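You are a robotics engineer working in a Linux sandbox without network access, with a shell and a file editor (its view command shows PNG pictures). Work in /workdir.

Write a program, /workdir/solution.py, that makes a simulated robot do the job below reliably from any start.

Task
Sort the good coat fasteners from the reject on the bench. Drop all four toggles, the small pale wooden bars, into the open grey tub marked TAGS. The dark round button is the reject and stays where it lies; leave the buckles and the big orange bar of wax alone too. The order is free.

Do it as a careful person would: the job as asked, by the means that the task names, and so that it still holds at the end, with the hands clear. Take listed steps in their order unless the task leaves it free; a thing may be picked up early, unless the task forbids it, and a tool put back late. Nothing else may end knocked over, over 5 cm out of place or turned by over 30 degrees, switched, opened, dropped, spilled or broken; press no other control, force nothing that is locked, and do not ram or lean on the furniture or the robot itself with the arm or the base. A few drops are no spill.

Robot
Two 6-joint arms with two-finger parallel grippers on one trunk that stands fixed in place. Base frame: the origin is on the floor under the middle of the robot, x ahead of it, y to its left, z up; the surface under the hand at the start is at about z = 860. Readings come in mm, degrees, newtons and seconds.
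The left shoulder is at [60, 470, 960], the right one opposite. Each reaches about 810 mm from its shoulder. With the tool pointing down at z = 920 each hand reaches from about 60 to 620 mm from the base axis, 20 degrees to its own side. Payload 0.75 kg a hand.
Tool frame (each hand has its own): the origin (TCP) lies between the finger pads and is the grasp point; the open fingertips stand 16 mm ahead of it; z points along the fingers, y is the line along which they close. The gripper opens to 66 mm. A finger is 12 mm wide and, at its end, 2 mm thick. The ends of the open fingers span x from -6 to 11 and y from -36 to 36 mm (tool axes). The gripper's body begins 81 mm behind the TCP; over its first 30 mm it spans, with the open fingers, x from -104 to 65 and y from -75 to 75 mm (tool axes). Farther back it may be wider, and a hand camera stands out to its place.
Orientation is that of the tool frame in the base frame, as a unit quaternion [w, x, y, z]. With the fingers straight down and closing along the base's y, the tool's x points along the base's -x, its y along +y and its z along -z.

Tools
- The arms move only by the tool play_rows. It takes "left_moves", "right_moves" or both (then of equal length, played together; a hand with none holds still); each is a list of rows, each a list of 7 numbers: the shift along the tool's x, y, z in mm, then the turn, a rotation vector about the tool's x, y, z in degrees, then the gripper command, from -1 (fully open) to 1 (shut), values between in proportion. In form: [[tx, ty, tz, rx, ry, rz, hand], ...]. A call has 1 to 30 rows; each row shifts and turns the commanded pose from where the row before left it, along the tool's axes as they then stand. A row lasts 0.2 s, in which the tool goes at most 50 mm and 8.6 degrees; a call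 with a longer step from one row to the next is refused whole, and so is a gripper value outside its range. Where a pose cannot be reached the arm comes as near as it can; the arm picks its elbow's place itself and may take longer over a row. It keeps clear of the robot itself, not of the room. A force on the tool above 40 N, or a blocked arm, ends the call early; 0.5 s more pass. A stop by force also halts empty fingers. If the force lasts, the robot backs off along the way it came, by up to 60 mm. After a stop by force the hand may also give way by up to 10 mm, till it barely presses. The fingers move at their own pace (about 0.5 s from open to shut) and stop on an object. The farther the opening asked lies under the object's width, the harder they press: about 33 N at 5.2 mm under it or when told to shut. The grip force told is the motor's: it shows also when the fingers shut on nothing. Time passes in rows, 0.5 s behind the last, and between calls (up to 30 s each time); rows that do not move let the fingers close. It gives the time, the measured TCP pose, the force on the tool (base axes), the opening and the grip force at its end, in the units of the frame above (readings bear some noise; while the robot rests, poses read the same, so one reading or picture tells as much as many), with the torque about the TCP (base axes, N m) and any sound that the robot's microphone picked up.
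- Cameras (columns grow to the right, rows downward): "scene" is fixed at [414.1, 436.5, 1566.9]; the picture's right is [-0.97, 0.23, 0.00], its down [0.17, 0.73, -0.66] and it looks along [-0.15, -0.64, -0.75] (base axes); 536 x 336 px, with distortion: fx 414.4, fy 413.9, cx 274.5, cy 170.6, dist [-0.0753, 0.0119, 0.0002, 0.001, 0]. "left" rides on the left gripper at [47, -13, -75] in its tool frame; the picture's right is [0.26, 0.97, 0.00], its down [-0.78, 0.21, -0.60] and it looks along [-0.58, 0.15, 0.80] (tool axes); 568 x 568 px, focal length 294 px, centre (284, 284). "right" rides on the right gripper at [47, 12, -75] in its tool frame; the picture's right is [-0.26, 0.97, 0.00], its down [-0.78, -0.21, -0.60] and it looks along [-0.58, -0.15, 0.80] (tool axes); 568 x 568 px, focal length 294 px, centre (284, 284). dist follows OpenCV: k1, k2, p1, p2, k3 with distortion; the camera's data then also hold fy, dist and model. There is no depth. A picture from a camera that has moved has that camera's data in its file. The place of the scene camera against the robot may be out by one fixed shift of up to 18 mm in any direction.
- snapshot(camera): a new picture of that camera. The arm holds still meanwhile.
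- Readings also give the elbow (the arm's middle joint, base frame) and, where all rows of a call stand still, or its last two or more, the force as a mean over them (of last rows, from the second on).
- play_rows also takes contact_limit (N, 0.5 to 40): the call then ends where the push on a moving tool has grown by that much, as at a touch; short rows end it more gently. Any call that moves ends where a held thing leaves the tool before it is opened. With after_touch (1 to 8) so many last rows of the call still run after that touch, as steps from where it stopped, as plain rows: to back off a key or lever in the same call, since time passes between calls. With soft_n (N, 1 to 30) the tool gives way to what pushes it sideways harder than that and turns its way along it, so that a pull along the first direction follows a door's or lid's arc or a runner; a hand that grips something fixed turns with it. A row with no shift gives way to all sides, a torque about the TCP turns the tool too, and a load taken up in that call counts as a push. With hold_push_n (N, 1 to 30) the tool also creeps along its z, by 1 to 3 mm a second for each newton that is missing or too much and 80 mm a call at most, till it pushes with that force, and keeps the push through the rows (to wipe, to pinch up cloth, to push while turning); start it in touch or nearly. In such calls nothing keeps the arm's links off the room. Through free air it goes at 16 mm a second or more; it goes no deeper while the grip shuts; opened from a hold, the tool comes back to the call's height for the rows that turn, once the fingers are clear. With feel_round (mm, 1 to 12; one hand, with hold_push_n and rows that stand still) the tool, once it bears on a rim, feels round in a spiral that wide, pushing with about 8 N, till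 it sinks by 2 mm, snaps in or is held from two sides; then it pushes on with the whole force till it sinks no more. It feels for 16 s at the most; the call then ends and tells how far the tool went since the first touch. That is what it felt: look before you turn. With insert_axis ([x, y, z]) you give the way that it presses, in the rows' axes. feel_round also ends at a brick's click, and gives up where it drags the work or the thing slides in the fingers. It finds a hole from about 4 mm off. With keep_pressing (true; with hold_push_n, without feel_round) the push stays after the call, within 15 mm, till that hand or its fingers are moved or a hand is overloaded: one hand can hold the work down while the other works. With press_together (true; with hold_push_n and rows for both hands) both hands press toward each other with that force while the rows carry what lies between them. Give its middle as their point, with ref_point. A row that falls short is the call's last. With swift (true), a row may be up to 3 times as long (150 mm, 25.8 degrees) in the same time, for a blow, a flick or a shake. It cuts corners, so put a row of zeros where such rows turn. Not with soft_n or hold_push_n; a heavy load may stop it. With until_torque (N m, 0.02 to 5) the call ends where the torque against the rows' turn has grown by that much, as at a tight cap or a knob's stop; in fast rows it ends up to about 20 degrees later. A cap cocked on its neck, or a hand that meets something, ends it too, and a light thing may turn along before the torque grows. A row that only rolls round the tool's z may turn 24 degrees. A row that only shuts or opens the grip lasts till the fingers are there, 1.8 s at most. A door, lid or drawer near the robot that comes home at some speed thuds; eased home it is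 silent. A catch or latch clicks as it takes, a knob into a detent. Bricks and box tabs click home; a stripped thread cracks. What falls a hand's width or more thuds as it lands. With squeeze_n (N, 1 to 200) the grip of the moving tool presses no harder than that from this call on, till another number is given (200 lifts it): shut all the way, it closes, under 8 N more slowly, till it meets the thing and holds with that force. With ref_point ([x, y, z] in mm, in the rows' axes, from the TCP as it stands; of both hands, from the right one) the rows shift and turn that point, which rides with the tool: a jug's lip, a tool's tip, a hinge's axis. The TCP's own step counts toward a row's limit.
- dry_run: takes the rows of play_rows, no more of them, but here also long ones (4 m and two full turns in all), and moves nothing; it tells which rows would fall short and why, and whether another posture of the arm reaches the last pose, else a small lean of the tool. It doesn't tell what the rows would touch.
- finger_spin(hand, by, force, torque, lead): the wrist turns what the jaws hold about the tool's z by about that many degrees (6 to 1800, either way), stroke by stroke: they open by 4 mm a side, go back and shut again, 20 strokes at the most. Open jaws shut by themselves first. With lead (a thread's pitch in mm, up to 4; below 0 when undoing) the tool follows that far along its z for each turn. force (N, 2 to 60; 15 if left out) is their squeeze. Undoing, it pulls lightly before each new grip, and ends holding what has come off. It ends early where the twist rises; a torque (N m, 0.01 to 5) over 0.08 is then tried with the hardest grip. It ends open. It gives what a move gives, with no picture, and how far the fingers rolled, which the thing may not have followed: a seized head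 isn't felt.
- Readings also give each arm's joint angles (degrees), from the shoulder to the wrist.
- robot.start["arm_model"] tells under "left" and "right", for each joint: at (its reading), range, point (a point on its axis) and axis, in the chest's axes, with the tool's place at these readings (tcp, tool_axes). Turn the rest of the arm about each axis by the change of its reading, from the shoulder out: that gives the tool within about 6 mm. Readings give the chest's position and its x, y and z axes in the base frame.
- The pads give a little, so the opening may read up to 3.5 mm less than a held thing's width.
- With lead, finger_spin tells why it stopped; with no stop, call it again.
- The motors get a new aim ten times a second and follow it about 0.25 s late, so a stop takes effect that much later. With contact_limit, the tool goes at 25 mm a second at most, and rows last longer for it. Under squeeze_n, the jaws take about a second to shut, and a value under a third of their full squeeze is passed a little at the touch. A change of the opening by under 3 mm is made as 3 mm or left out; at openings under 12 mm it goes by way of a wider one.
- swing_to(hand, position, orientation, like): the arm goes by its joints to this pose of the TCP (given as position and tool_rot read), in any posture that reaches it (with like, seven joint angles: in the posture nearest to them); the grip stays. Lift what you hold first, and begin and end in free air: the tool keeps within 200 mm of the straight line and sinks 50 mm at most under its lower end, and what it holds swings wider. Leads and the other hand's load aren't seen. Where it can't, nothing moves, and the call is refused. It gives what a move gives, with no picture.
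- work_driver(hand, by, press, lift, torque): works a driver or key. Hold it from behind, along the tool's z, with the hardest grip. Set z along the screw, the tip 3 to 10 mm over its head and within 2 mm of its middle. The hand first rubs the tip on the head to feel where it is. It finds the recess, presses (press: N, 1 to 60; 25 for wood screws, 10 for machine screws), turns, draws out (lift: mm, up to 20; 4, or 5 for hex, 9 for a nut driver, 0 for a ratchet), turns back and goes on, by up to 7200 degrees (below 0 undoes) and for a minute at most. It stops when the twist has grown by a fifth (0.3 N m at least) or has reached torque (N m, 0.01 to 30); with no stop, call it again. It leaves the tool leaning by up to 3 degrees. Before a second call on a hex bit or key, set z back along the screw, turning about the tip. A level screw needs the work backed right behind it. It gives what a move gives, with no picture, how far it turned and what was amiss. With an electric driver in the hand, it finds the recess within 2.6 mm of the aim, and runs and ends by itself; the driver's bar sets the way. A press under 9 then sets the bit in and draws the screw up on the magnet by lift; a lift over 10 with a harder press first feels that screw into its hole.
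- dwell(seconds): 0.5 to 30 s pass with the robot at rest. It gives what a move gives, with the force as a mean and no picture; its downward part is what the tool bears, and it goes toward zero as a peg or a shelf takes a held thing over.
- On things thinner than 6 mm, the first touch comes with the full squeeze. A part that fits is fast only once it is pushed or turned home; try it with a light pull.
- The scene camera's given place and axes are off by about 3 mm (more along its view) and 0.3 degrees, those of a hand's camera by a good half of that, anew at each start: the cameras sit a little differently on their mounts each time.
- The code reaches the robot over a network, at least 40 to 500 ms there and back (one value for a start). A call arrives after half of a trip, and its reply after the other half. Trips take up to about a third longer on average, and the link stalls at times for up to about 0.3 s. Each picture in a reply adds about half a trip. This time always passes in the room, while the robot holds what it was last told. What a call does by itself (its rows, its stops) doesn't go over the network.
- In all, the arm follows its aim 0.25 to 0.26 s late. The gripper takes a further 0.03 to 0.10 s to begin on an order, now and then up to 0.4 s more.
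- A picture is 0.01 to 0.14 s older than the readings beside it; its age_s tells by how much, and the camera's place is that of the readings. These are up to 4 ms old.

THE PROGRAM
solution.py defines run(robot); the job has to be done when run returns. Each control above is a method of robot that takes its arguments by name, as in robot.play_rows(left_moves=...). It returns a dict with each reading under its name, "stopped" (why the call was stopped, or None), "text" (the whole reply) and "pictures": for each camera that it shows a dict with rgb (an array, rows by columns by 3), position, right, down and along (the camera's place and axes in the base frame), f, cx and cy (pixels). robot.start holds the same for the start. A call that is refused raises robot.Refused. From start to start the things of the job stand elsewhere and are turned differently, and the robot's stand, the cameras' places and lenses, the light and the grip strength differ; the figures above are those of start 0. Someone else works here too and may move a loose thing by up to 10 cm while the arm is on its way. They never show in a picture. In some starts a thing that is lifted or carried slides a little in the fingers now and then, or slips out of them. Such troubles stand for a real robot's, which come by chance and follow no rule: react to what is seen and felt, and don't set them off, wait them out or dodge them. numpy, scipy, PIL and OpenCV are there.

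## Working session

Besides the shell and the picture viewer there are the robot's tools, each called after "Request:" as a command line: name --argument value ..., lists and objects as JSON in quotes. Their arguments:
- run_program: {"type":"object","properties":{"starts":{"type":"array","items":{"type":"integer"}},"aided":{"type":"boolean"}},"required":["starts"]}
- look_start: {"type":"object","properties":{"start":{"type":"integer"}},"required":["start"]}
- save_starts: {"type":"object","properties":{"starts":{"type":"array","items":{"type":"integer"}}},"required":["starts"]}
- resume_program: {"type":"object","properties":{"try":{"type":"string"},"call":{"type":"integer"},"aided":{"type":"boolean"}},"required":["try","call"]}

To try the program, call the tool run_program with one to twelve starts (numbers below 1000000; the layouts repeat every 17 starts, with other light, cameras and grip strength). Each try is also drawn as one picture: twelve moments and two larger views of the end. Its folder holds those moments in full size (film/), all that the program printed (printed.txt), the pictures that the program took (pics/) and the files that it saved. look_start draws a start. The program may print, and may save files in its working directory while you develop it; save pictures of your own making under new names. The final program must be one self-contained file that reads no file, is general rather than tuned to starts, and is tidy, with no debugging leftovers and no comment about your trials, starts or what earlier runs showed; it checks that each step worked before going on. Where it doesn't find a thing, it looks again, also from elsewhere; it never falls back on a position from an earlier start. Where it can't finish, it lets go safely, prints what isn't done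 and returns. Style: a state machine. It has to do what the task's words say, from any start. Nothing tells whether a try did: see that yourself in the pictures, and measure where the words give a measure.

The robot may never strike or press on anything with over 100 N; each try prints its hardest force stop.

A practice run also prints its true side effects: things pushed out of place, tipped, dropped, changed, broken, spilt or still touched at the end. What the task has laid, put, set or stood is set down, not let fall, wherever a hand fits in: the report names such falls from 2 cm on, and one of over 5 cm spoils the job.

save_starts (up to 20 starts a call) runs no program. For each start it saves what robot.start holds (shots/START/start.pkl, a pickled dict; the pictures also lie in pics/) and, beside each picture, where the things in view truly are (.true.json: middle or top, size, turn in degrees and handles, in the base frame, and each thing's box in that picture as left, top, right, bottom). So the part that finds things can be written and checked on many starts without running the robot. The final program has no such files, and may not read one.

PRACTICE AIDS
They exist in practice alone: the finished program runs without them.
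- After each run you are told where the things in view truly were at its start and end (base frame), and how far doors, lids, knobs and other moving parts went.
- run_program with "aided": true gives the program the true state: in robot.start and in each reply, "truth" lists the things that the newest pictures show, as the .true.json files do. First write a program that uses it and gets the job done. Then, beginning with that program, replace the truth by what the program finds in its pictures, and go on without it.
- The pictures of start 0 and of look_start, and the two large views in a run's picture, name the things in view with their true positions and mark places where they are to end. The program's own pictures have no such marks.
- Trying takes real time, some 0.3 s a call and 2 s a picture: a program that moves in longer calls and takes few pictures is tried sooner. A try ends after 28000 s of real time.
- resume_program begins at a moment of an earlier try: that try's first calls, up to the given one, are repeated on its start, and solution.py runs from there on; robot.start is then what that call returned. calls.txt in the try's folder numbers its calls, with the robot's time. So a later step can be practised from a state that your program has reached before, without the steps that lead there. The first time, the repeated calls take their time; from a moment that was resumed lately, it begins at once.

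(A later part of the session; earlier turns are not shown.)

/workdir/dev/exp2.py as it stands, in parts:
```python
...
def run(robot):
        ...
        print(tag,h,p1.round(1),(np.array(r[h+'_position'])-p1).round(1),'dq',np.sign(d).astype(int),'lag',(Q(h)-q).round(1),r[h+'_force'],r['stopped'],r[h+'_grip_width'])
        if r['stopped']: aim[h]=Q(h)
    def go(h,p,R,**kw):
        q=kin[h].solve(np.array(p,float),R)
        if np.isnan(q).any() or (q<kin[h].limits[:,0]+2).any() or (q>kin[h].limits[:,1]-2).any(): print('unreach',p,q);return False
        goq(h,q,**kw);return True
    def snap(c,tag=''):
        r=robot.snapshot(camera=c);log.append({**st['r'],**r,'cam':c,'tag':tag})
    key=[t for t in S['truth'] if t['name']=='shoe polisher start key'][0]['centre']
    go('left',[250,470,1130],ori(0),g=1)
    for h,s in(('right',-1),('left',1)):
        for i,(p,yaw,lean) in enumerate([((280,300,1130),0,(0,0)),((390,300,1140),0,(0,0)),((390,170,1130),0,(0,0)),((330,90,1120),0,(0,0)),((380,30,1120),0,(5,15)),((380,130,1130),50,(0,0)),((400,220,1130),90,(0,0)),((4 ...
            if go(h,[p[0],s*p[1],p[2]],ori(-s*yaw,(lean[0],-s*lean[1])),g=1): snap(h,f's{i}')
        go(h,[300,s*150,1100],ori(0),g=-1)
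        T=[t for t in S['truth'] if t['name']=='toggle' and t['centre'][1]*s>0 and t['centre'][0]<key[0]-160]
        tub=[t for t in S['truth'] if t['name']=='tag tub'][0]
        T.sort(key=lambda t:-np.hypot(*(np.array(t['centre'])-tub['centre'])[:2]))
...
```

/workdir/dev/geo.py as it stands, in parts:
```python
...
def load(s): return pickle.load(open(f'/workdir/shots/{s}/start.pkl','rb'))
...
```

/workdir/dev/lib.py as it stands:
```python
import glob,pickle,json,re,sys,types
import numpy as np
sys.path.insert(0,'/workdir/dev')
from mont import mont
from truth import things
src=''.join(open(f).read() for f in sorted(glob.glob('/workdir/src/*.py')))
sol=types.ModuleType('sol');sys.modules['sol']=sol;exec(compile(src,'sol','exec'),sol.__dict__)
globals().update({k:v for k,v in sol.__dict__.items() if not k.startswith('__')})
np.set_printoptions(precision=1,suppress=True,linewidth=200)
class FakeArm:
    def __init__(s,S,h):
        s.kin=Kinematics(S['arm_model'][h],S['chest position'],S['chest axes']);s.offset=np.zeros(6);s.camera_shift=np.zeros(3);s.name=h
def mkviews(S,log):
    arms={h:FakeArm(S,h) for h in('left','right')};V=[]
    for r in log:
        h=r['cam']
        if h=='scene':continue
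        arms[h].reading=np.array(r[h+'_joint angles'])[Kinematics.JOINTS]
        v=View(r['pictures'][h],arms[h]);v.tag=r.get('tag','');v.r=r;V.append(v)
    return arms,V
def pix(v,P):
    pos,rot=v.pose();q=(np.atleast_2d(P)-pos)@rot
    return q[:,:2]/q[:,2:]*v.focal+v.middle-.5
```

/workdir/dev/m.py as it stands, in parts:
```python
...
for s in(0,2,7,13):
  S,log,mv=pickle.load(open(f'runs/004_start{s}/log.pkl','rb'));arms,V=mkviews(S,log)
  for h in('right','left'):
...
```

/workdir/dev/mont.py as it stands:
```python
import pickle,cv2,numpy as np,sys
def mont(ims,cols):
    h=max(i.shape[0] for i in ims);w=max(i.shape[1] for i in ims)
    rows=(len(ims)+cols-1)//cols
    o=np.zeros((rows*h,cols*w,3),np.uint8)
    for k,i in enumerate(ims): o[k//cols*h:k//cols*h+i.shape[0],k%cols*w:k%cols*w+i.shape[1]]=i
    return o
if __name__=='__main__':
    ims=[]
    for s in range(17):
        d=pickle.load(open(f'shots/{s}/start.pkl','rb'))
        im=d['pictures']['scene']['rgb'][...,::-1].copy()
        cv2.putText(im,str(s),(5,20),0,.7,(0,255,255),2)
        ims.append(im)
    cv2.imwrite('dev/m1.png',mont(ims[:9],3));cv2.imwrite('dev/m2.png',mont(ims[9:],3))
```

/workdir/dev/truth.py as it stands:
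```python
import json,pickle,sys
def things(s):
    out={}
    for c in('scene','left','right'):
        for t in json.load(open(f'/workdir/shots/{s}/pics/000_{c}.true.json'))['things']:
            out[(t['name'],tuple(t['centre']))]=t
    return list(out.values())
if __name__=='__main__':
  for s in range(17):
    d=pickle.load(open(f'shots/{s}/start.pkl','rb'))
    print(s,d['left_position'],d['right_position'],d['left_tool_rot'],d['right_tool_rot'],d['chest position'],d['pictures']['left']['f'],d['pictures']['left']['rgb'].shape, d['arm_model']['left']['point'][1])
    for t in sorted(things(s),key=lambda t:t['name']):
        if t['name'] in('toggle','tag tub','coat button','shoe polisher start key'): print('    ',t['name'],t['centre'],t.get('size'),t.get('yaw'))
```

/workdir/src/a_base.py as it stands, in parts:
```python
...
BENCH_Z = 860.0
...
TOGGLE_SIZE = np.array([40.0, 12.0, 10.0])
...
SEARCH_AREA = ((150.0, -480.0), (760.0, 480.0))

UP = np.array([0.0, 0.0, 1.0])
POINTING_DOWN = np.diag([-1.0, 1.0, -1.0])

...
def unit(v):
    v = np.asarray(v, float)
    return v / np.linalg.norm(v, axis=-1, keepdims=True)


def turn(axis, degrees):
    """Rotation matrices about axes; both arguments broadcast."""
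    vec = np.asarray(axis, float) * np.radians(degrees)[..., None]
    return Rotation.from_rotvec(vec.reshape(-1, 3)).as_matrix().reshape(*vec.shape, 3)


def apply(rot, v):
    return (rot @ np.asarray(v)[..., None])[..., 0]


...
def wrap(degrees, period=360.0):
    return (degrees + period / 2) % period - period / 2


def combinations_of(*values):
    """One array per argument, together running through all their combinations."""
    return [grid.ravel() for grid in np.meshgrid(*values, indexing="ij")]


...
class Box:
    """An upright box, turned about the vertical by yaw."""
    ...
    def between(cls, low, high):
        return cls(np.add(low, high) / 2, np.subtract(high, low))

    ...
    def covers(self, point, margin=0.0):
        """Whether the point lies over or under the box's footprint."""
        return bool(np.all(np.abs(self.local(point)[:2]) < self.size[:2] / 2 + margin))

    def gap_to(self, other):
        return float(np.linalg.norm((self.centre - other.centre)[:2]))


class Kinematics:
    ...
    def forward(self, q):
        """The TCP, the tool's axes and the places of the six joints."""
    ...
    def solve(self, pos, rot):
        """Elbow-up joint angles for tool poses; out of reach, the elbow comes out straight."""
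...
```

View /workdir/dev/m1.png

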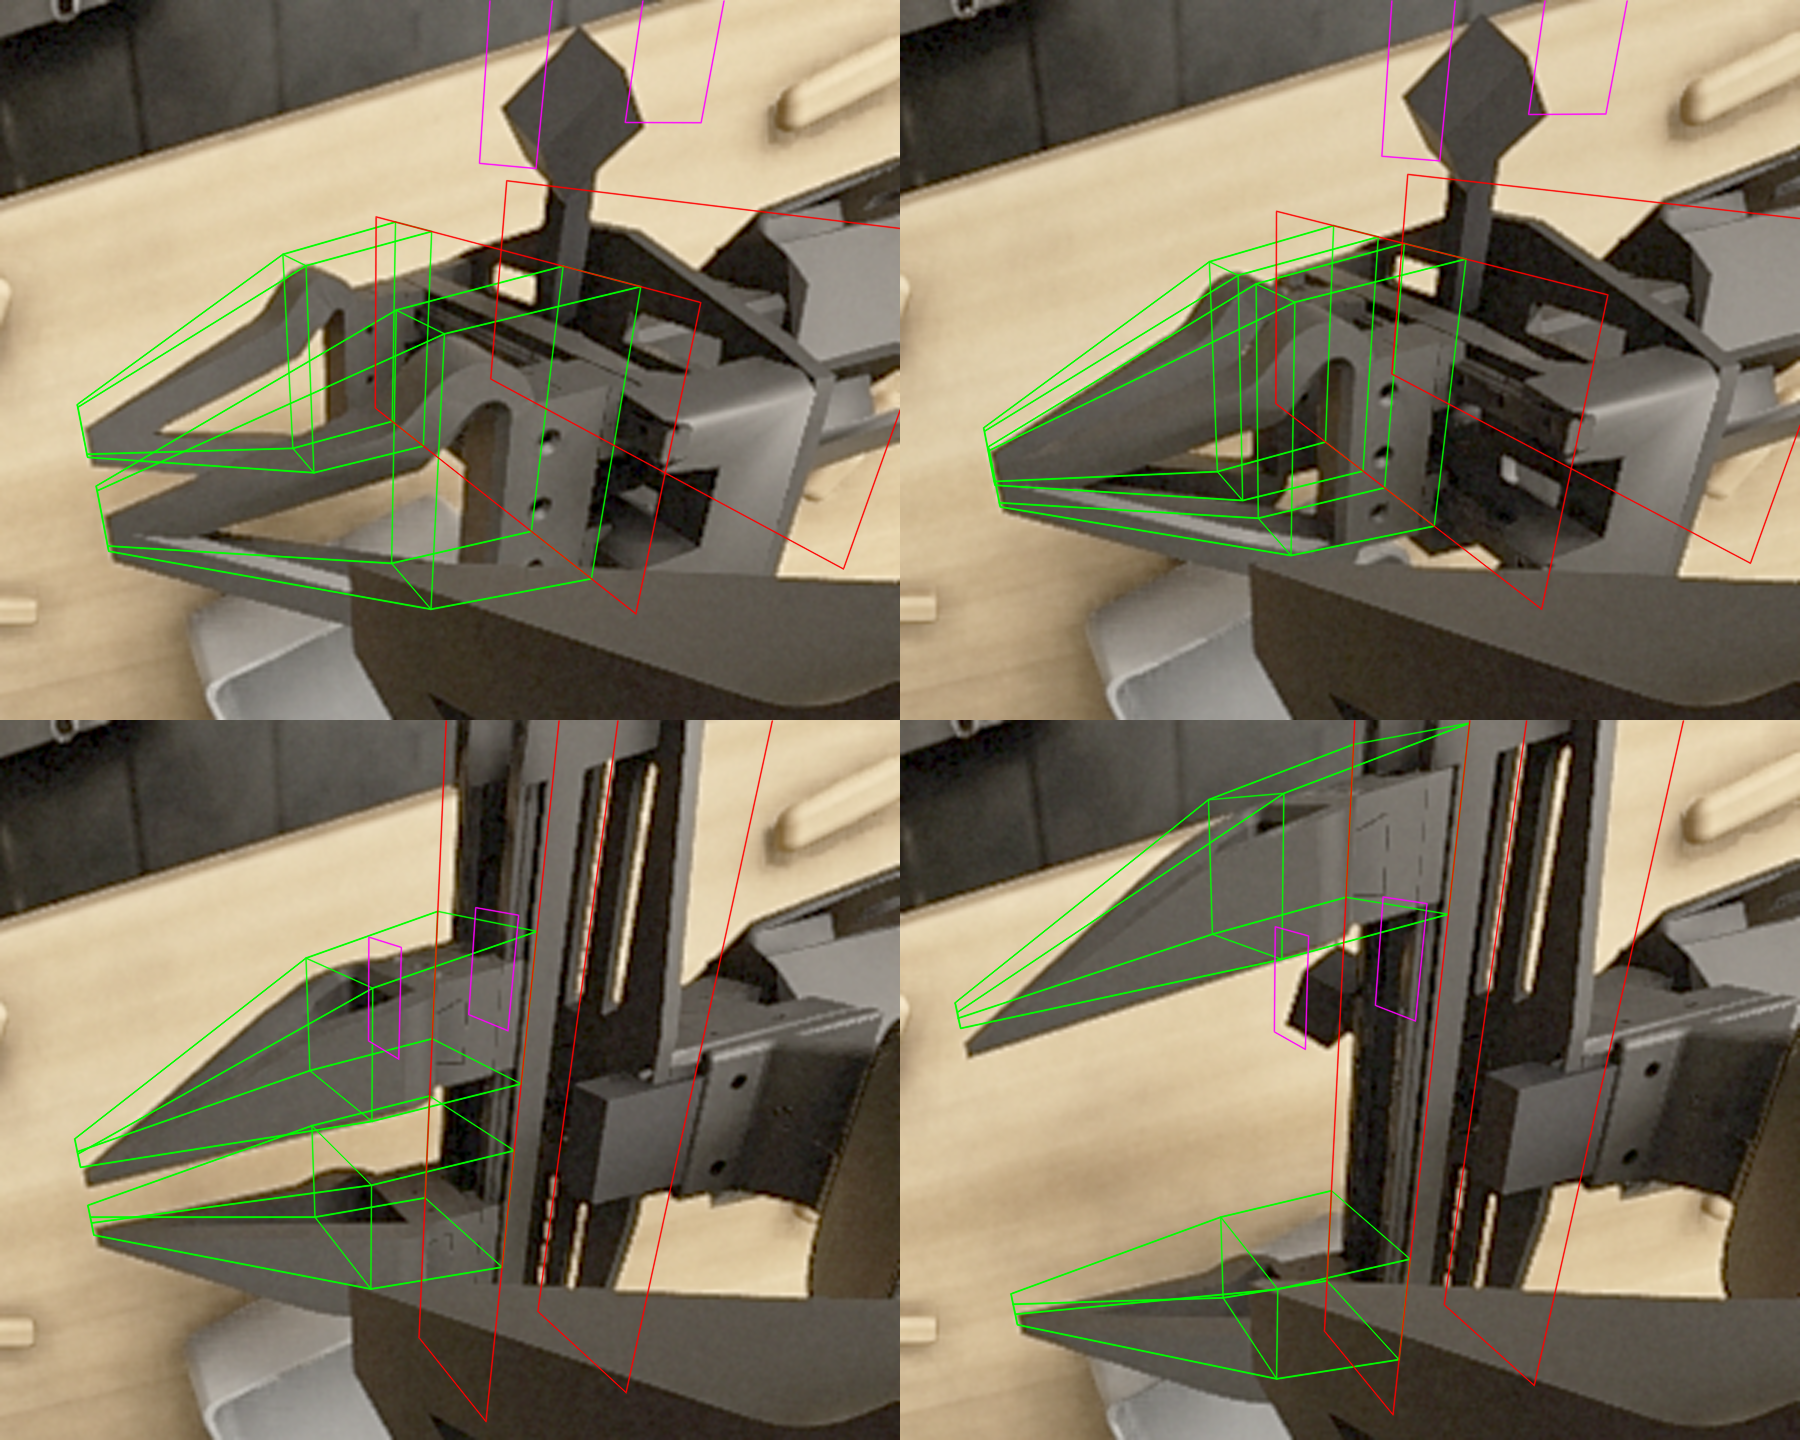

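```bash
cd /workdir; python3 - <<'E'
s=open('src/a_base.py').read()
s=s.replace('''
UP = np.array''','''
# Cross-sections of a finger: z in the tool's frame, half width along x, thickness along y.
FINGER = np.array([(15, 5, 2), (6, 8, 5), (-7, 12, 9), (-21, 16, 13), (-37, 21, 19), (-55, 28, 22), (-72, 24, 22)])
# Spheres round the rail, both cameras and the wrist: x, y, z in the tool's frame, and radius.
HAND = np.array([*((0, y, -96, 28) for y in (-62, -31, 0, 31, 62)), (20, 0, -110, 25), (53, -13, -84, 16),
                 (53, 13, -84, 16), (-45, 0, -115, 25), (-82, 0, -105, 32), (0, 0, -140, 38), (0, 0, -175, 40),
                 (0, 0, -205, 45)])

UP = np.array''',1)
open('src/a_base.py','w').write(s)
E
cat > src/b_see.py <<'E'


# ---------------------------------------------------------------- pictures

class View:
    """A picture from a hand camera, placed with its arm's current calibration."""

    def __init__(self, picture, arm):
        self.rgb, self.arm = picture["rgb"], arm
        self.reading, self.opening = arm.reading.copy(), arm.opening
        self.focal = picture["f"]
        self.middle = np.array([picture["cx"], picture["cy"]]) - 0.5
        tcp, tool, _ = arm.kin.forward(self.reading)
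        self.mount_pos = tool.T @ (picture["position"] - tcp)
        self.mount_rot = tool.T @ np.column_stack([picture["right"], picture["down"], picture["along"]])
        self.clear = self.clear_of_fingers()

    def pose(self):
        tcp, tool, _ = self.arm.kin.forward(self.reading + self.arm.offset)
        return tcp + tool @ (self.mount_pos + self.arm.camera_shift), tool @ self.mount_rot

    def pixels(self, rays):
        """The pixels that see rays given in the camera's axes."""
        return np.clip(rays[..., :2] / np.maximum(rays[..., 2:], 1e-3) * self.focal + self.middle, -9999, 9999)

    def bearings(self, pixels):
        """The rays through pixels, in the camera's axes."""
        flat = (np.asarray(pixels, float) - self.middle) / self.focal
        return np.column_stack([flat, np.ones(len(flat))])

    def clear_of_fingers(self):
        mask = np.ones(self.rgb.shape[:2], np.uint8)
        for side in (-1, 1):
            corners = np.array([(end * half, side * (self.opening / 2 + depth), z)
                                for z, half, thickness in FINGER for end in (-1, 1) for depth in (0, thickness)])
            outline = self.pixels((corners - self.mount_pos) @ self.mount_rot)
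            cv2.fillConvexPoly(mask, cv2.convexHull(outline.astype(np.int32)), 0)
        return mask


def tones(rgb):
    """Logarithmic brightness, red over blue, and red over green."""
    red, green, blue = np.log(cv2.GaussianBlur(rgb.astype(np.float32), (0, 0), 0.7) + 4).transpose(2, 0, 1)
    return np.array([(red + green) / 2, red - blue, red - green])


def relative_tones(rgb):
    """Tones measured from those of the picture's bare wood, which takes out exposure and colour cast."""
    layers = tones(rgb)
    level, warmth, _ = sample = layers[:, ::4, ::4].reshape(3, -1)
    woody = (warmth > 0.35) & (warmth < 1.2) & (level > np.log(40))
    if woody.sum() < 200:
        return layers - np.float32([5.1, 0.6, 0.2])[:, None, None]
    woody &= level > np.percentile(level[woody], 90) - 0.5
    return layers - np.median(sample[:, woody], axis=1)[:, None, None]


class TopView:
    """A picture redrawn as a map of the level z; rows run along x, columns along y."""

    def __init__(self, view, z, area=SEARCH_AREA, cell=1.0):
        self.origin, self.cell, self.z = np.array(area[0], float), cell, z
        self.eye, rot = view.pose()
        xs, ys = (np.arange(low, high, cell) for low, high in zip(*area))
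        points = np.dstack([*np.meshgrid(xs, ys, indexing="ij"), np.full((len(xs), len(ys)), z)])
        pixels = view.pixels((points - self.eye) @ rot).astype(np.float32)
        self.seen = cv2.remap(view.clear, pixels, None, cv2.INTER_NEAREST) > 0
        self.level, warmth, redness = (cv2.remap(layer, pixels, None, cv2.INTER_LINEAR, borderValue=-3.0)
                                       for layer in relative_tones(view.rgb))
        self.wood = (self.level > -1.1) & (warmth > -0.27) & (warmth < 0.65) & (np.abs(redness - 0.3 * warmth) < 0.13)
        self.grey = (self.level > -1.2) & (warmth < -0.33) & (warmth > -1.0) & self.seen
        self.blue = (self.level > -1.8) & (warmth < -1.2) & (redness < -0.45) & self.seen

    def places(self, cells):
        return self.origin + self.cell * np.asarray(cells, float)

    def sample(self, layer, xy):
        cells = np.moveaxis((xy - self.origin) / self.cell, -1, 0)
        return ndimage.map_coordinates(layer, cells, output=float, order=1)

    def silhouette(self, points):
        """Mask of the cells that the hull of these points hides from the camera."""
        spread = (self.eye[2] - self.z) / np.maximum(self.eye[2] - points[:, 2:], 5.0)
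        cells = (self.eye[:2] + (points[:, :2] - self.eye[:2]) * spread - self.origin) / self.cell
        hull = cv2.convexHull(np.round(cells[:, ::-1] * 16).astype(np.int32))
        return cv2.fillConvexPoly(np.zeros(self.seen.shape, np.uint8), hull, 1, shift=4)

    def blobs(self, mask, bottom, top):
        """An upright box round each connected patch of a mask."""
        boxes = []
        for outline in cv2.findContours(mask.astype(np.uint8), cv2.RETR_EXTERNAL, cv2.CHAIN_APPROX_SIMPLE)[0]:
            centre, size, yaw = cv2.minAreaRect(self.places(outline[:, 0, ::-1]).astype(np.float32))
            boxes.append(Box(np.array([*centre, (bottom + top) / 2]), np.array([*size, top - bottom]), yaw))
        return boxes


def around(box, reach):
    return box.centre[:2] - reach, box.centre[:2] + reach


# ---------------------------------------------------------------- self-calibration

def match_features(views):
    """SIFT matches between all pairs of views: the two views' indices and the two bearings."""
    sift, matcher = cv2.SIFT_create(nfeatures=900, contrastThreshold=0.015), cv2.BFMatcher()
    features = {}
    for i, view in enumerate(views):
        grey = (255 * (cv2.cvtColor(view.rgb, cv2.COLOR_RGB2GRAY) / 255) ** 0.7).astype(np.uint8)
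        keys, descriptors = sift.detectAndCompute(grey, cv2.erode(view.clear, np.ones((21, 21))))
        if len(keys) > 10:
            features[i] = view.bearings(np.array([key.pt for key in keys]) - 0.25), descriptors
    matches = []
    for (i, (rays_i, descriptors_i)), (j, (rays_j, descriptors_j)) in itertools.combinations(features.items(), 2):
        back = [match.trainIdx for match in matcher.match(descriptors_j, descriptors_i)]
        matches += [(i, j, rays_i[best.queryIdx], rays_j[best.trainIdx])
                    for best, second in matcher.knnMatch(descriptors_i, descriptors_j, k=2)
                    if best.distance < 0.75 * second.distance and back[best.trainIdx] == best.queryIdx]
    return [np.array(column) for column in zip(*matches)]


def calibrate(views, arms):
    """Sets the joint offsets and camera shifts that make matched rays meet; tells whether enough do."""
    first, second, bearing_a, bearing_b = match_features(views)
    spread = np.array([0.8, 0.6, 0.6, 3.0, 3.0, 3.0, 1.0, 1.0, 1.0])

    def misses(x):
        for arm, values in zip(arms, x.reshape(len(arms), -1) * spread):
            arm.offset, arm.camera_shift = values[:6], values[6:]
        pos, rot = map(np.array, zip(*(view.pose() for view in views)))
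        a, b, base = apply(rot[first], bearing_a), apply(rot[second], bearing_b), pos[second] - pos[first]
        across_a, across_b = np.cross(base, a), np.cross(base, b)
        return views[0].focal * np.sum(across_a * b, 1) / np.sqrt(np.sum(across_a ** 2 + across_b ** 2, 1) + 1e-9)

    def residuals(x, scale):
        miss = misses(x) / scale
        return np.concatenate([miss / np.sqrt(1 + miss ** 2), 1.5 * x])

    x = np.zeros(len(arms) * len(spread))
    for scale in (20.0, 5.0, 1.5):
        x = least_squares(residuals, x, args=(scale,), max_nfev=25, ftol=1e-6).x
    meeting = np.abs(misses(x)) < 2.0
    return meeting.sum() > 200 and meeting.mean() > 0.3


# ---------------------------------------------------------------- finding things

@dataclass(eq=False)
class Toggle(Box):
    score: float = 0.0
    attempts: int = 0


def toggle_outline(yaw, slope, gap):
    """Points a gap outside the four sides of a toggle's silhouette, seen along a slope: yaw x side x point x 2."""
    along, across = np.moveaxis(turn(UP, yaw)[..., :2, :2], -1, 0)
    rounding = 3.0
    core = TOGGLE_SIZE / 2 - rounding
    sides = []
    for normal, tangent, depth, span in ((across, along, core[1], core[0] - 2), (along, across, core[0], core[1])):
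        lean = np.abs(normal @ slope)[..., None]
        reach = depth + core[2] * lean + rounding * np.hypot(1, lean) + gap
        sides += [(sign * reach * normal)[..., None, :] + np.linspace(-span, span, 7)[:, None] * tangent[..., None, :]
                  for sign in (-1, 1)]
    return np.stack(sides, -3)


def edge_score(contrasts):
    """High only where all four sides, along the last axis, are brighter inside than outside."""
    return 1 / np.mean(1 / np.clip(contrasts, 0.003, 0.3), axis=-1)


def toggle_candidates(view, area):
    """Rough places and turns of bright bars in a dark seam."""
    top = TopView(view, BENCH_Z + TOGGLE_SIZE[2] / 2, area, cell=2.0)
    yaws, scores = np.arange(0.0, 180.0, 12.0), []
    for yaw in yaws:
        kernels = np.zeros((4, 31, 31), np.float32)
        for gap, weight in ((-2.0, 1 / 7), (4.0, -1 / 7)):
            cells = np.round(toggle_outline(yaw, np.zeros(2), gap) / top.cell).astype(int) + 15
            np.add.at(kernels, (np.arange(4)[:, None], cells[..., 0], cells[..., 1]), weight)
        scores.append(edge_score(np.dstack([cv2.filter2D(top.level, -1, kernel) for kernel in kernels])))
    best = np.max(scores, axis=0) * ndimage.binary_erosion(top.wood)
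    peaks = np.argwhere((best == ndimage.maximum_filter(best, 9)) & (best > 0.04))
    return [(top.places((i, j)), yaws[np.argmax([score[i, j] for score in scores])]) for i, j in peaks]


def fit_toggle(view, xy, yaw, plate):
    """Fits a toggle's silhouette near a rough pose; None if what is there is no toggle."""
    on_plate = plate.covers(np.append(xy, BENCH_Z))
    z = BENCH_Z + TOGGLE_SIZE[2] / 2 + on_plate * plate.size[2]
    eye = view.pose()[0]
    xy = eye[:2] + (xy - eye[:2]) * (eye[2] - z) / (eye[2] - BENCH_Z - TOGGLE_SIZE[2] / 2)
    top, slope = TopView(view, z, (xy - 45, xy + 45)), (xy - eye[:2]) / (eye[2] - z)
    if np.linalg.norm(slope) > 1.7 or np.linalg.norm(eye - [*xy, z]) > 560:
        return None
    for step, swing in ((1.5, 4.0), (0.5, 1.5)):
        dx, dy, dyaw = combinations_of(*[np.arange(-3, 4)] * 3)
        places, yaws = xy + step * np.column_stack([dx, dy]), yaw + swing * dyaw
        inner, outer = (top.sample(top.level, places[:, None, None] + toggle_outline(yaws, slope, gap))
                        for gap in (-2.0, 2.0))
        contrasts = np.clip(inner - outer, -0.4, 0.4).mean(-1)
        best = np.argmax(edge_score(contrasts) + 0.1 * contrasts.mean(-1))
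        xy, yaw, score = places[best], yaws[best], edge_score(contrasts[best])
    body, ring = (xy + toggle_outline(yaw, slope, gap) for gap in (-3.5, 6.0))
    bench = (top.wood & (top.level > top.sample(top.level, body).mean() - 0.6)).astype(float)
    if score < 0.06 or top.sample(top.wood.astype(float), body).mean() < 0.9:
        return None
    if top.sample(bench, ring).mean() < 0.5 and not on_plate:
        return None
    return Toggle(np.append(xy, z), TOGGLE_SIZE, yaw, score)


def toggles_in(view, plate, area=SEARCH_AREA):
    fits = [fit_toggle(view, xy, yaw, plate) for xy, yaw in toggle_candidates(view, area)]
    found = []
    for fit in sorted(filter(None, fits), key=lambda toggle: -toggle.score):
        if all(fit.gap_to(other) > 9 for other in found):
            found.append(fit)
    return found
E
cat > dev/evt.py <<'E'
from lib import *
import time
def truthT(r,s):
    T=r.get('truth') or things(s)
    return T
ims=[];allt=[];allf=[]
for s in (0,2,7,13):
    S,log,mv=pickle.load(open(f'runs/004_start{s}/log.pkl','rb'))
    FakeArm.opening=66
    arms,V=mkviews(S,log);V=[v for v in V if v.tag[0]=='s']
    t=time.time();m=calibrate(V,list(arms.values()));print(s,m,time.time()-t)
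    for a in arms.values():print(a.offset,a.camera_shift)
    pickle.dump({h:(a.offset,a.camera_shift) for h,a in arms.items()},open(f'dev/cal4_{s}.pkl','wb'))
    TT=[t for t in things(s) if t['name']=='toggle'];k=np.array([t for t in things(s) if t['name']=='shoe polisher start key'][0]['centre'])
    plate=Box.between(k+[-28,-315,-160],k+[228,55,-152])
    rays=[[] for _ in TT]
    t=time.time()
    for v in V:
        F=toggles_in(v,plate);im=v.rgb[...,::-1].copy();im[v.clear==0]//=2;im[v.clear==0,0]+=60
        for f in F:
            d=[np.linalg.norm(f.centre-t['centre']) for t in TT];i=np.argmin(d)
            ok=d[i]<15
            if ok: rays[i].append((v.pose()[0],f.centre,v.arm.name));allt.append((f.score,*(f.centre-TT[i]['centre'])[:2],wrap(f.yaw-TT[i]['yaw'],180)))
            else: allf.append(f.score);print('  false',v.arm.name,v.tag,f.centre-k,round(f.score,2))
            u=np.int32(pix(v,f.centre)[0]);cv2.circle(im,tuple(u),22,(0,255,0) if ok else (0,0,255),2);cv2.putText(im,'%.2f'%f.score,tuple(u+15),0,.8,(255,255,255),2)
        if s in(7,13):ims.append(im)
    print(' time',time.time()-t)
    for t,r in zip(TT,rays):
      for h in arms:
        rr=[x for x in r if x[2]==h]
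        if len(rr)>2:
            A=[np.eye(3)-np.outer(unit(b-a),unit(b-a)) for a,b,_ in rr];X=np.linalg.solve(sum(A),sum(M@x[0] for M,x in zip(A,rr)))
            print('  ',t['centre'],h,len(rr),'tri err',X-t['centre'],'plane err',np.median([x[1] for x in rr],0)-t['centre'])
allt=np.array(allt);print(np.percentile(allt[:,0]*100,[0,5,25,50]),allt[:,1:].std(0))
cv2.imwrite('dev/m1.png',cv2.resize(mont(ims,9),None,fx=.38,fy=.38,interpolation=cv2.INTER_AREA))
E
python3 dev/evt.py
```

```text
0 True 2.992513656616211
[ 1.4  0.7 -0.3 -3.4 -1.4 -1. ] [-2.4 -1.5  0.2]
[ 0.2  0.3  0.1 -1.8 -0.7  5.4] [-0.5  2.1 -0.3]
  false right s0 [-195.5   18.  -155. ] 0.08
  false right s0 [-143.5 -137.  -155. ] 0.08
  false right s0 [-226.5   46.  -155. ] 0.07
  false right s0 [-182.    6. -155.] 0.06
  false right s0 [-116.  -78. -155.] 0.06
  false right s0 [-142.  -149.5 -155. ] 0.06
  false right s1 [  11.    94.5 -155. ] 0.13
  false right s1 [-164.5   12.5 -155. ] 0.13
  false right s1 [ -24.   66. -155.] 0.1
  false right s1 [-140. -137. -155.] 0.08
  false right s1 [-129.   106.5 -155. ] 0.08
  false right s1 [ -33.5   52.5 -155. ] 0.07
  false right s1 [-140.  -148.5 -155. ] 0.06
  false right s2 [ 135.8   30.  -147. ] 0.2
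  false right s2 [-217.5    6.  -155. ] 0.17
  false right s2 [ 215.    23.6 -147. ] 0.15
  false right s2 [ -24.5   65.  -155. ] 0.1
  false right s2 [-140.5 -145.  -155. ] 0.09
  false right s2 [-194.5   49.5 -155. ] 0.08
  false right s2 [-152.   161.5 -155. ] 0.08
  false right s2 [ -34.   56. -155.] 0.08
  false right s2 [ -10.5  290.5 -155. ] 0.07
  false right s2 [-179.  126. -155.] 0.06
  false right s2 [ -45.5 -133.5 -155. ] 0.06
  false right s2 [ -45.5 -205.  -155. ] 0.06
  false right s2 [  29.   98. -155.] 0.06
  false right s2 [-150.  -33. -155.] 0.06
  false right s2 [-142.5   13.5 -155. ] 0.06
  false right s3 [-108. -231. -155.] 0.14
  false right s3 [-119.  -159.5 -155. ] 0.14
  false right s3 [-114.5 -174.5 -155. ] 0.14
  false right s3 [-109.5 -254.  -155. ] 0.12
  false right s3 [ -25.5   66.5 -155. ] 0.1
  false right s3 [-142.  -144.5 -155. ] 0.09
  false right s3 [-130.5 -125.5 -155. ] 0.09
  false right s3 [-210.5  288.  -155. ] 0.09
  false right s3 [ -35.   58. -155.] 0.07
  false right s3 [  71.5  195.5 -155. ] 0.07
  false right s3 [ -78.5  267.  -155. ] 0.07
  false right s3 [-204.  303. -155.] 0.07
  false right s3 [-194.  -244.5 -155. ] 0.06
  false right s4 [-150.  -29. -155.] 0.19
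  false right s4 [   1.5  551.5 -155. ] 0.17
  false right s4 [-183.    2. -155.] 0.13
  false right s4 [  -6.5  537.  -155. ] 0.11
  false right s4 [ -28.  514. -155.] 0.1
  false right s4 [ -23.5   69.5 -155. ] 0.1
  false right s4 [ -21.  535. -155.] 0.09
  false right s4 [ -33.    60.5 -155. ] 0.09
  false right s4 [-136.   -45.5 -155. ] 0.08
  false right s4 [ -68.5 -125.  -155. ] 0.08
  false right s4 [-170.5    8.  -155. ] 0.08
  false right s4 [-179.5  197.  -155. ] 0.07
  false right s4 [-142.   14. -155.] 0.06
  false right s4 [  79.  435. -155.] 0.06
  false right s4 [ -75.   506.5 -155. ] 0.06
  false right s4 [ -92.5  -93.5 -155. ] 0.06
  false right s5 [-194.    -6.5 -155. ] 0.12
  false right s5 [ 244.    36.5 -155. ] 0.11
  false right s5 [ -24.   65. -155.] 0.09
  false right s5 [ -34.   57. -155.] 0.07
  false right s5 [-152.5  237.5 -155. ] 0.07
  false right s5 [-179.    8. -155.] 0.07
  false right s5 [-150.5  -33.  -155. ] 0.07
  false right s5 [-142.   13. -155.] 0.06
  false right s5 [-168.5    7.  -155. ] 0.06
  false right s5 [-241.  313. -155.] 0.06
  false right s6 [-149.5  159.  -155. ] 0.1
  false right s6 [ -23.5   60.5 -155. ] 0.09
  false right s6 [-157.  375. -155.] 0.09
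  false right s6 [-149.  139. -155.] 0.08
  false right s6 [ -46. -148. -155.] 0.08
  false right s6 [  51.5   74.  -155. ] 0.07
  false right s6 [-155.5  404.  -155. ] 0.07
  false right s6 [-193.   15. -155.] 0.07
  false right s6 [  20.    61.5 -155. ] 0.07
  false right s6 [ -33.5   55.5 -155. ] 0.07
  false right s6 [-178.    7. -155.] 0.06
  false right s7 [-217.   53. -155.] 0.12
  false right s7 [-234.   16. -155.] 0.1
  false right s7 [ -24.5   65.5 -155. ] 0.09
  false right s7 [-223.   11. -155.] 0.08
  false right s7 [-159.  183. -155.] 0.08
  false right s7 [-148.5  221.  -155. ] 0.07
  false right s7 [-119.5  286.5 -155. ] 0.07
  false right s7 [-151.   206.5 -155. ] 0.07
  false right s7 [  24.5   69.5 -155. ] 0.07
  false right s7 [-179.5  138.5 -155. ] 0.07
  false right s7 [-142.  -145.5 -155. ] 0.07
  false right s7 [ 116.   80. -155.] 0.07
  false right s7 [ -32.    54.5 -155. ] 0.07
  false right s7 [-179.   167.5 -155. ] 0.07
  false right s7 [  78.5   78.5 -155. ] 0.06
  false right s7 [  60.5  262.5 -155. ] 0.06
  false right s8 [ -24.5   81.  -155. ] 0.13
  false right s8 [  26.5  106.5 -155. ] 0.12
  false right s8 [ -11.   79. -155.] 0.12
  false right s8 [-193.5 -203.5 -155. ] 0.12
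  false right s8 [  10.   95. -155.] 0.11
  false right s8 [ -49.    63.5 -155. ] 0.11
  false right s8 [-142.  -144.5 -155. ] 0.09
  false right s8 [  61.5  110.  -155. ] 0.08
  false right s8 [-241.5   39.  -155. ] 0.07
  false right s8 [ -44.5   12.  -155. ] 0.07
  false right s8 [-180.   10. -155.] 0.07
  false left s0 [-194.  434. -155.] 0.26
  false left s0 [-192.  533. -155.] 0.22
  false left s0 [   7.   488.5 -155. ] 0.15
  false left s0 [ -14.  449. -155.] 0.11
  false left s0 [-140.5  456.  -155. ] 0.09
  false left s0 [  23.   430.5 -155. ] 0.09
  false left s0 [ -28.   449.5 -155. ] 0.08
  false left s0 [ -41.5  462.5 -155. ] 0.08
  false left s0 [-209.5  413.5 -155. ] 0.08
  false left s0 [  -9.5  495.  -155. ] 0.08
  false left s0 [-210.   450.5 -155. ] 0.07
  false left s0 [  55.5  425.5 -155. ] 0.06
  false left s1 [-170.  440. -155.] 0.24
  false left s1 [-168.5  423.5 -155. ] 0.23
  false left s1 [   3.  503. -155.] 0.15
  false left s1 [-187.   481.5 -155. ] 0.12
  false left s1 [ -21.5  654.  -155. ] 0.1
  false left s1 [-156.5  408.  -155. ] 0.09
  false left s1 [-159.5  386.5 -155. ] 0.08
  false left s1 [ -63.5  289.5 -155. ] 0.08
  false left s1 [ 248.   478.5 -155. ] 0.07
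  false left s1 [  32.  418. -155.] 0.07
  false left s1 [-146.   309.5 -155. ] 0.07
  false left s1 [ 114.  372. -155.] 0.06
  false left s1 [-145.5  396.5 -155. ] 0.06
  false left s1 [  -8.   423.5 -155. ] 0.06
  false left s2 [ -38.5  286.5 -155. ] 0.12
  false left s2 [-213.5  582.  -155. ] 0.11
  false left s2 [ -34.  266. -155.] 0.09
  false left s2 [-157.  251. -155.] 0.09
  false left s2 [-157.5  453.  -155. ] 0.09
  false left s2 [ -64.   281.5 -155. ] 0.08
  false left s2 [-207.  515. -155.] 0.07
  false left s2 [-195.5  602.5 -155. ] 0.07
  false left s2 [-201.5  555.  -155. ] 0.07
  false left s2 [ -48.5  288.5 -155. ] 0.07
  false left s2 [-158.5  560.  -155. ] 0.06
  false left s2 [-145.5  393.5 -155. ] 0.06
  false left s3 [-216.5  584.  -155. ] 0.11
  false left s3 [-235.5  564.  -155. ] 0.09
  false left s3 [-206.   438.5 -155. ] 0.09
  false left s3 [-208.   402.5 -155. ] 0.08
  false left s3 [ -59.5  291.5 -155. ] 0.08
  false left s3 [-183.   480.5 -155. ] 0.07
  false left s3 [-207.5  512.  -155. ] 0.07
  false left s3 [-197.5  604.5 -155. ] 0.07
  false left s3 [-159.5  273.5 -155. ] 0.07
  false left s3 [-206.5  545.  -155. ] 0.06
  false left s3 [ -96.  500. -155.] 0.06
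  false left s4 [-182.   259.5 -155. ] 0.2
  false left s4 [  18.    66.5 -155. ] 0.14
  false left s4 [-194.   292.5 -155. ] 0.13
  false left s4 [  -2.5  526.5 -155. ] 0.12
  false left s4 [-180.5  240.5 -155. ] 0.12
  false left s4 [-199.5  303.  -155. ] 0.11
  false left s4 [ -63.  284. -155.] 0.08
  false left s4 [-187.   306.5 -155. ] 0.08
  false left s4 [ 160.   77. -155.] 0.07
  false left s4 [-179.5  220.  -155. ] 0.07
  false left s4 [ 117.5   95.5 -155. ] 0.06
  false left s4 [  -6.   423.5 -155. ] 0.06
  false left s4 [-198.  379. -155.] 0.06
  false left s4 [-144.5   66.5 -155. ] 0.06
  false left s4 [-102.5  -91.  -155. ] 0.06
  false left s4 [-117.   -72.5 -155. ] 0.06
  false left s5 [ -21.  509. -155.] 0.14
  false left s5 [ -11.   573.5 -155. ] 0.12
  false left s5 [ 109.5  455.5 -155. ] 0.11
  false left s5 [   0.  526. -155.] 0.1
  false left s5 [-212.  390. -155.] 0.1
  false left s5 [  58.5  426.5 -155. ] 0.09
  false left s5 [ -77.  588. -155.] 0.08
  false left s5 [  66.5  439.5 -155. ] 0.08
  false left s5 [-157.5  454.  -155. ] 0.08
  false left s5 [ -96.   564.5 -155. ] 0.08
  false left s5 [-201.5  382.  -155. ] 0.08
  false left s5 [-152.  246. -155.] 0.07
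  false left s5 [  85.5  442.5 -155. ] 0.07
  false left s5 [ -80.  318. -155.] 0.07
  false left s5 [ -64.5  280.5 -155. ] 0.07
  false left s5 [-145.  394. -155.] 0.06
  false left s5 [  32.  242. -155.] 0.06
  false left s6 [-167.5  427.5 -155. ] 0.26
  false left s6 [-180.5  257.5 -155. ] 0.18
  false left s6 [-206.  476. -155.] 0.14
  false left s6 [  -1.5  501.5 -155. ] 0.13
  false left s6 [ -17.5  500.  -155. ] 0.1
  false left s6 [-232.5  464.5 -155. ] 0.1
  false left s6 [ -63.  290. -155.] 0.09
  false left s6 [-180.  210. -155.] 0.08
  false left s6 [-160.  292. -155.] 0.07
  false left s6 [-184.5  188.5 -155. ] 0.07
  false left s6 [  67.  381. -155.] 0.07
  false left s7 [-191.  529. -155.] 0.25
  false left s7 [-180.   257.5 -155. ] 0.19
  false left s7 [ -11.  510. -155.] 0.17
  false left s7 [-197.5  298.  -155. ] 0.14
  false left s7 [-153.   149.5 -155. ] 0.11
  false left s7 [   2.   508.5 -155. ] 0.11
  false left s7 [-200.5  307.  -155. ] 0.1
  false left s7 [-208.5  450.  -155. ] 0.09
  false left s7 [-158.  169. -155.] 0.09
  false left s7 [  -8.   256.5 -155. ] 0.08
  false left s7 [-176.5  207.5 -155. ] 0.08
  false left s7 [   9.  626. -155.] 0.07
  false left s7 [-160.5  197.  -155. ] 0.07
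  false left s7 [-208.  515. -155.] 0.06
  false left s7 [ -20.5  568.5 -155. ] 0.06
  false left s7 [ -64.  287. -155.] 0.06
  false left s7 [  71.   309.5 -155. ] 0.06
  false left s8 [-180.  263. -155.] 0.19
  false left s8 [ -19.5  512.  -155. ] 0.13
  false left s8 [  21.   548.5 -155. ] 0.11
  false left s8 [-158.5  450.  -155. ] 0.09
  false left s8 [   4.5  532.  -155. ] 0.09
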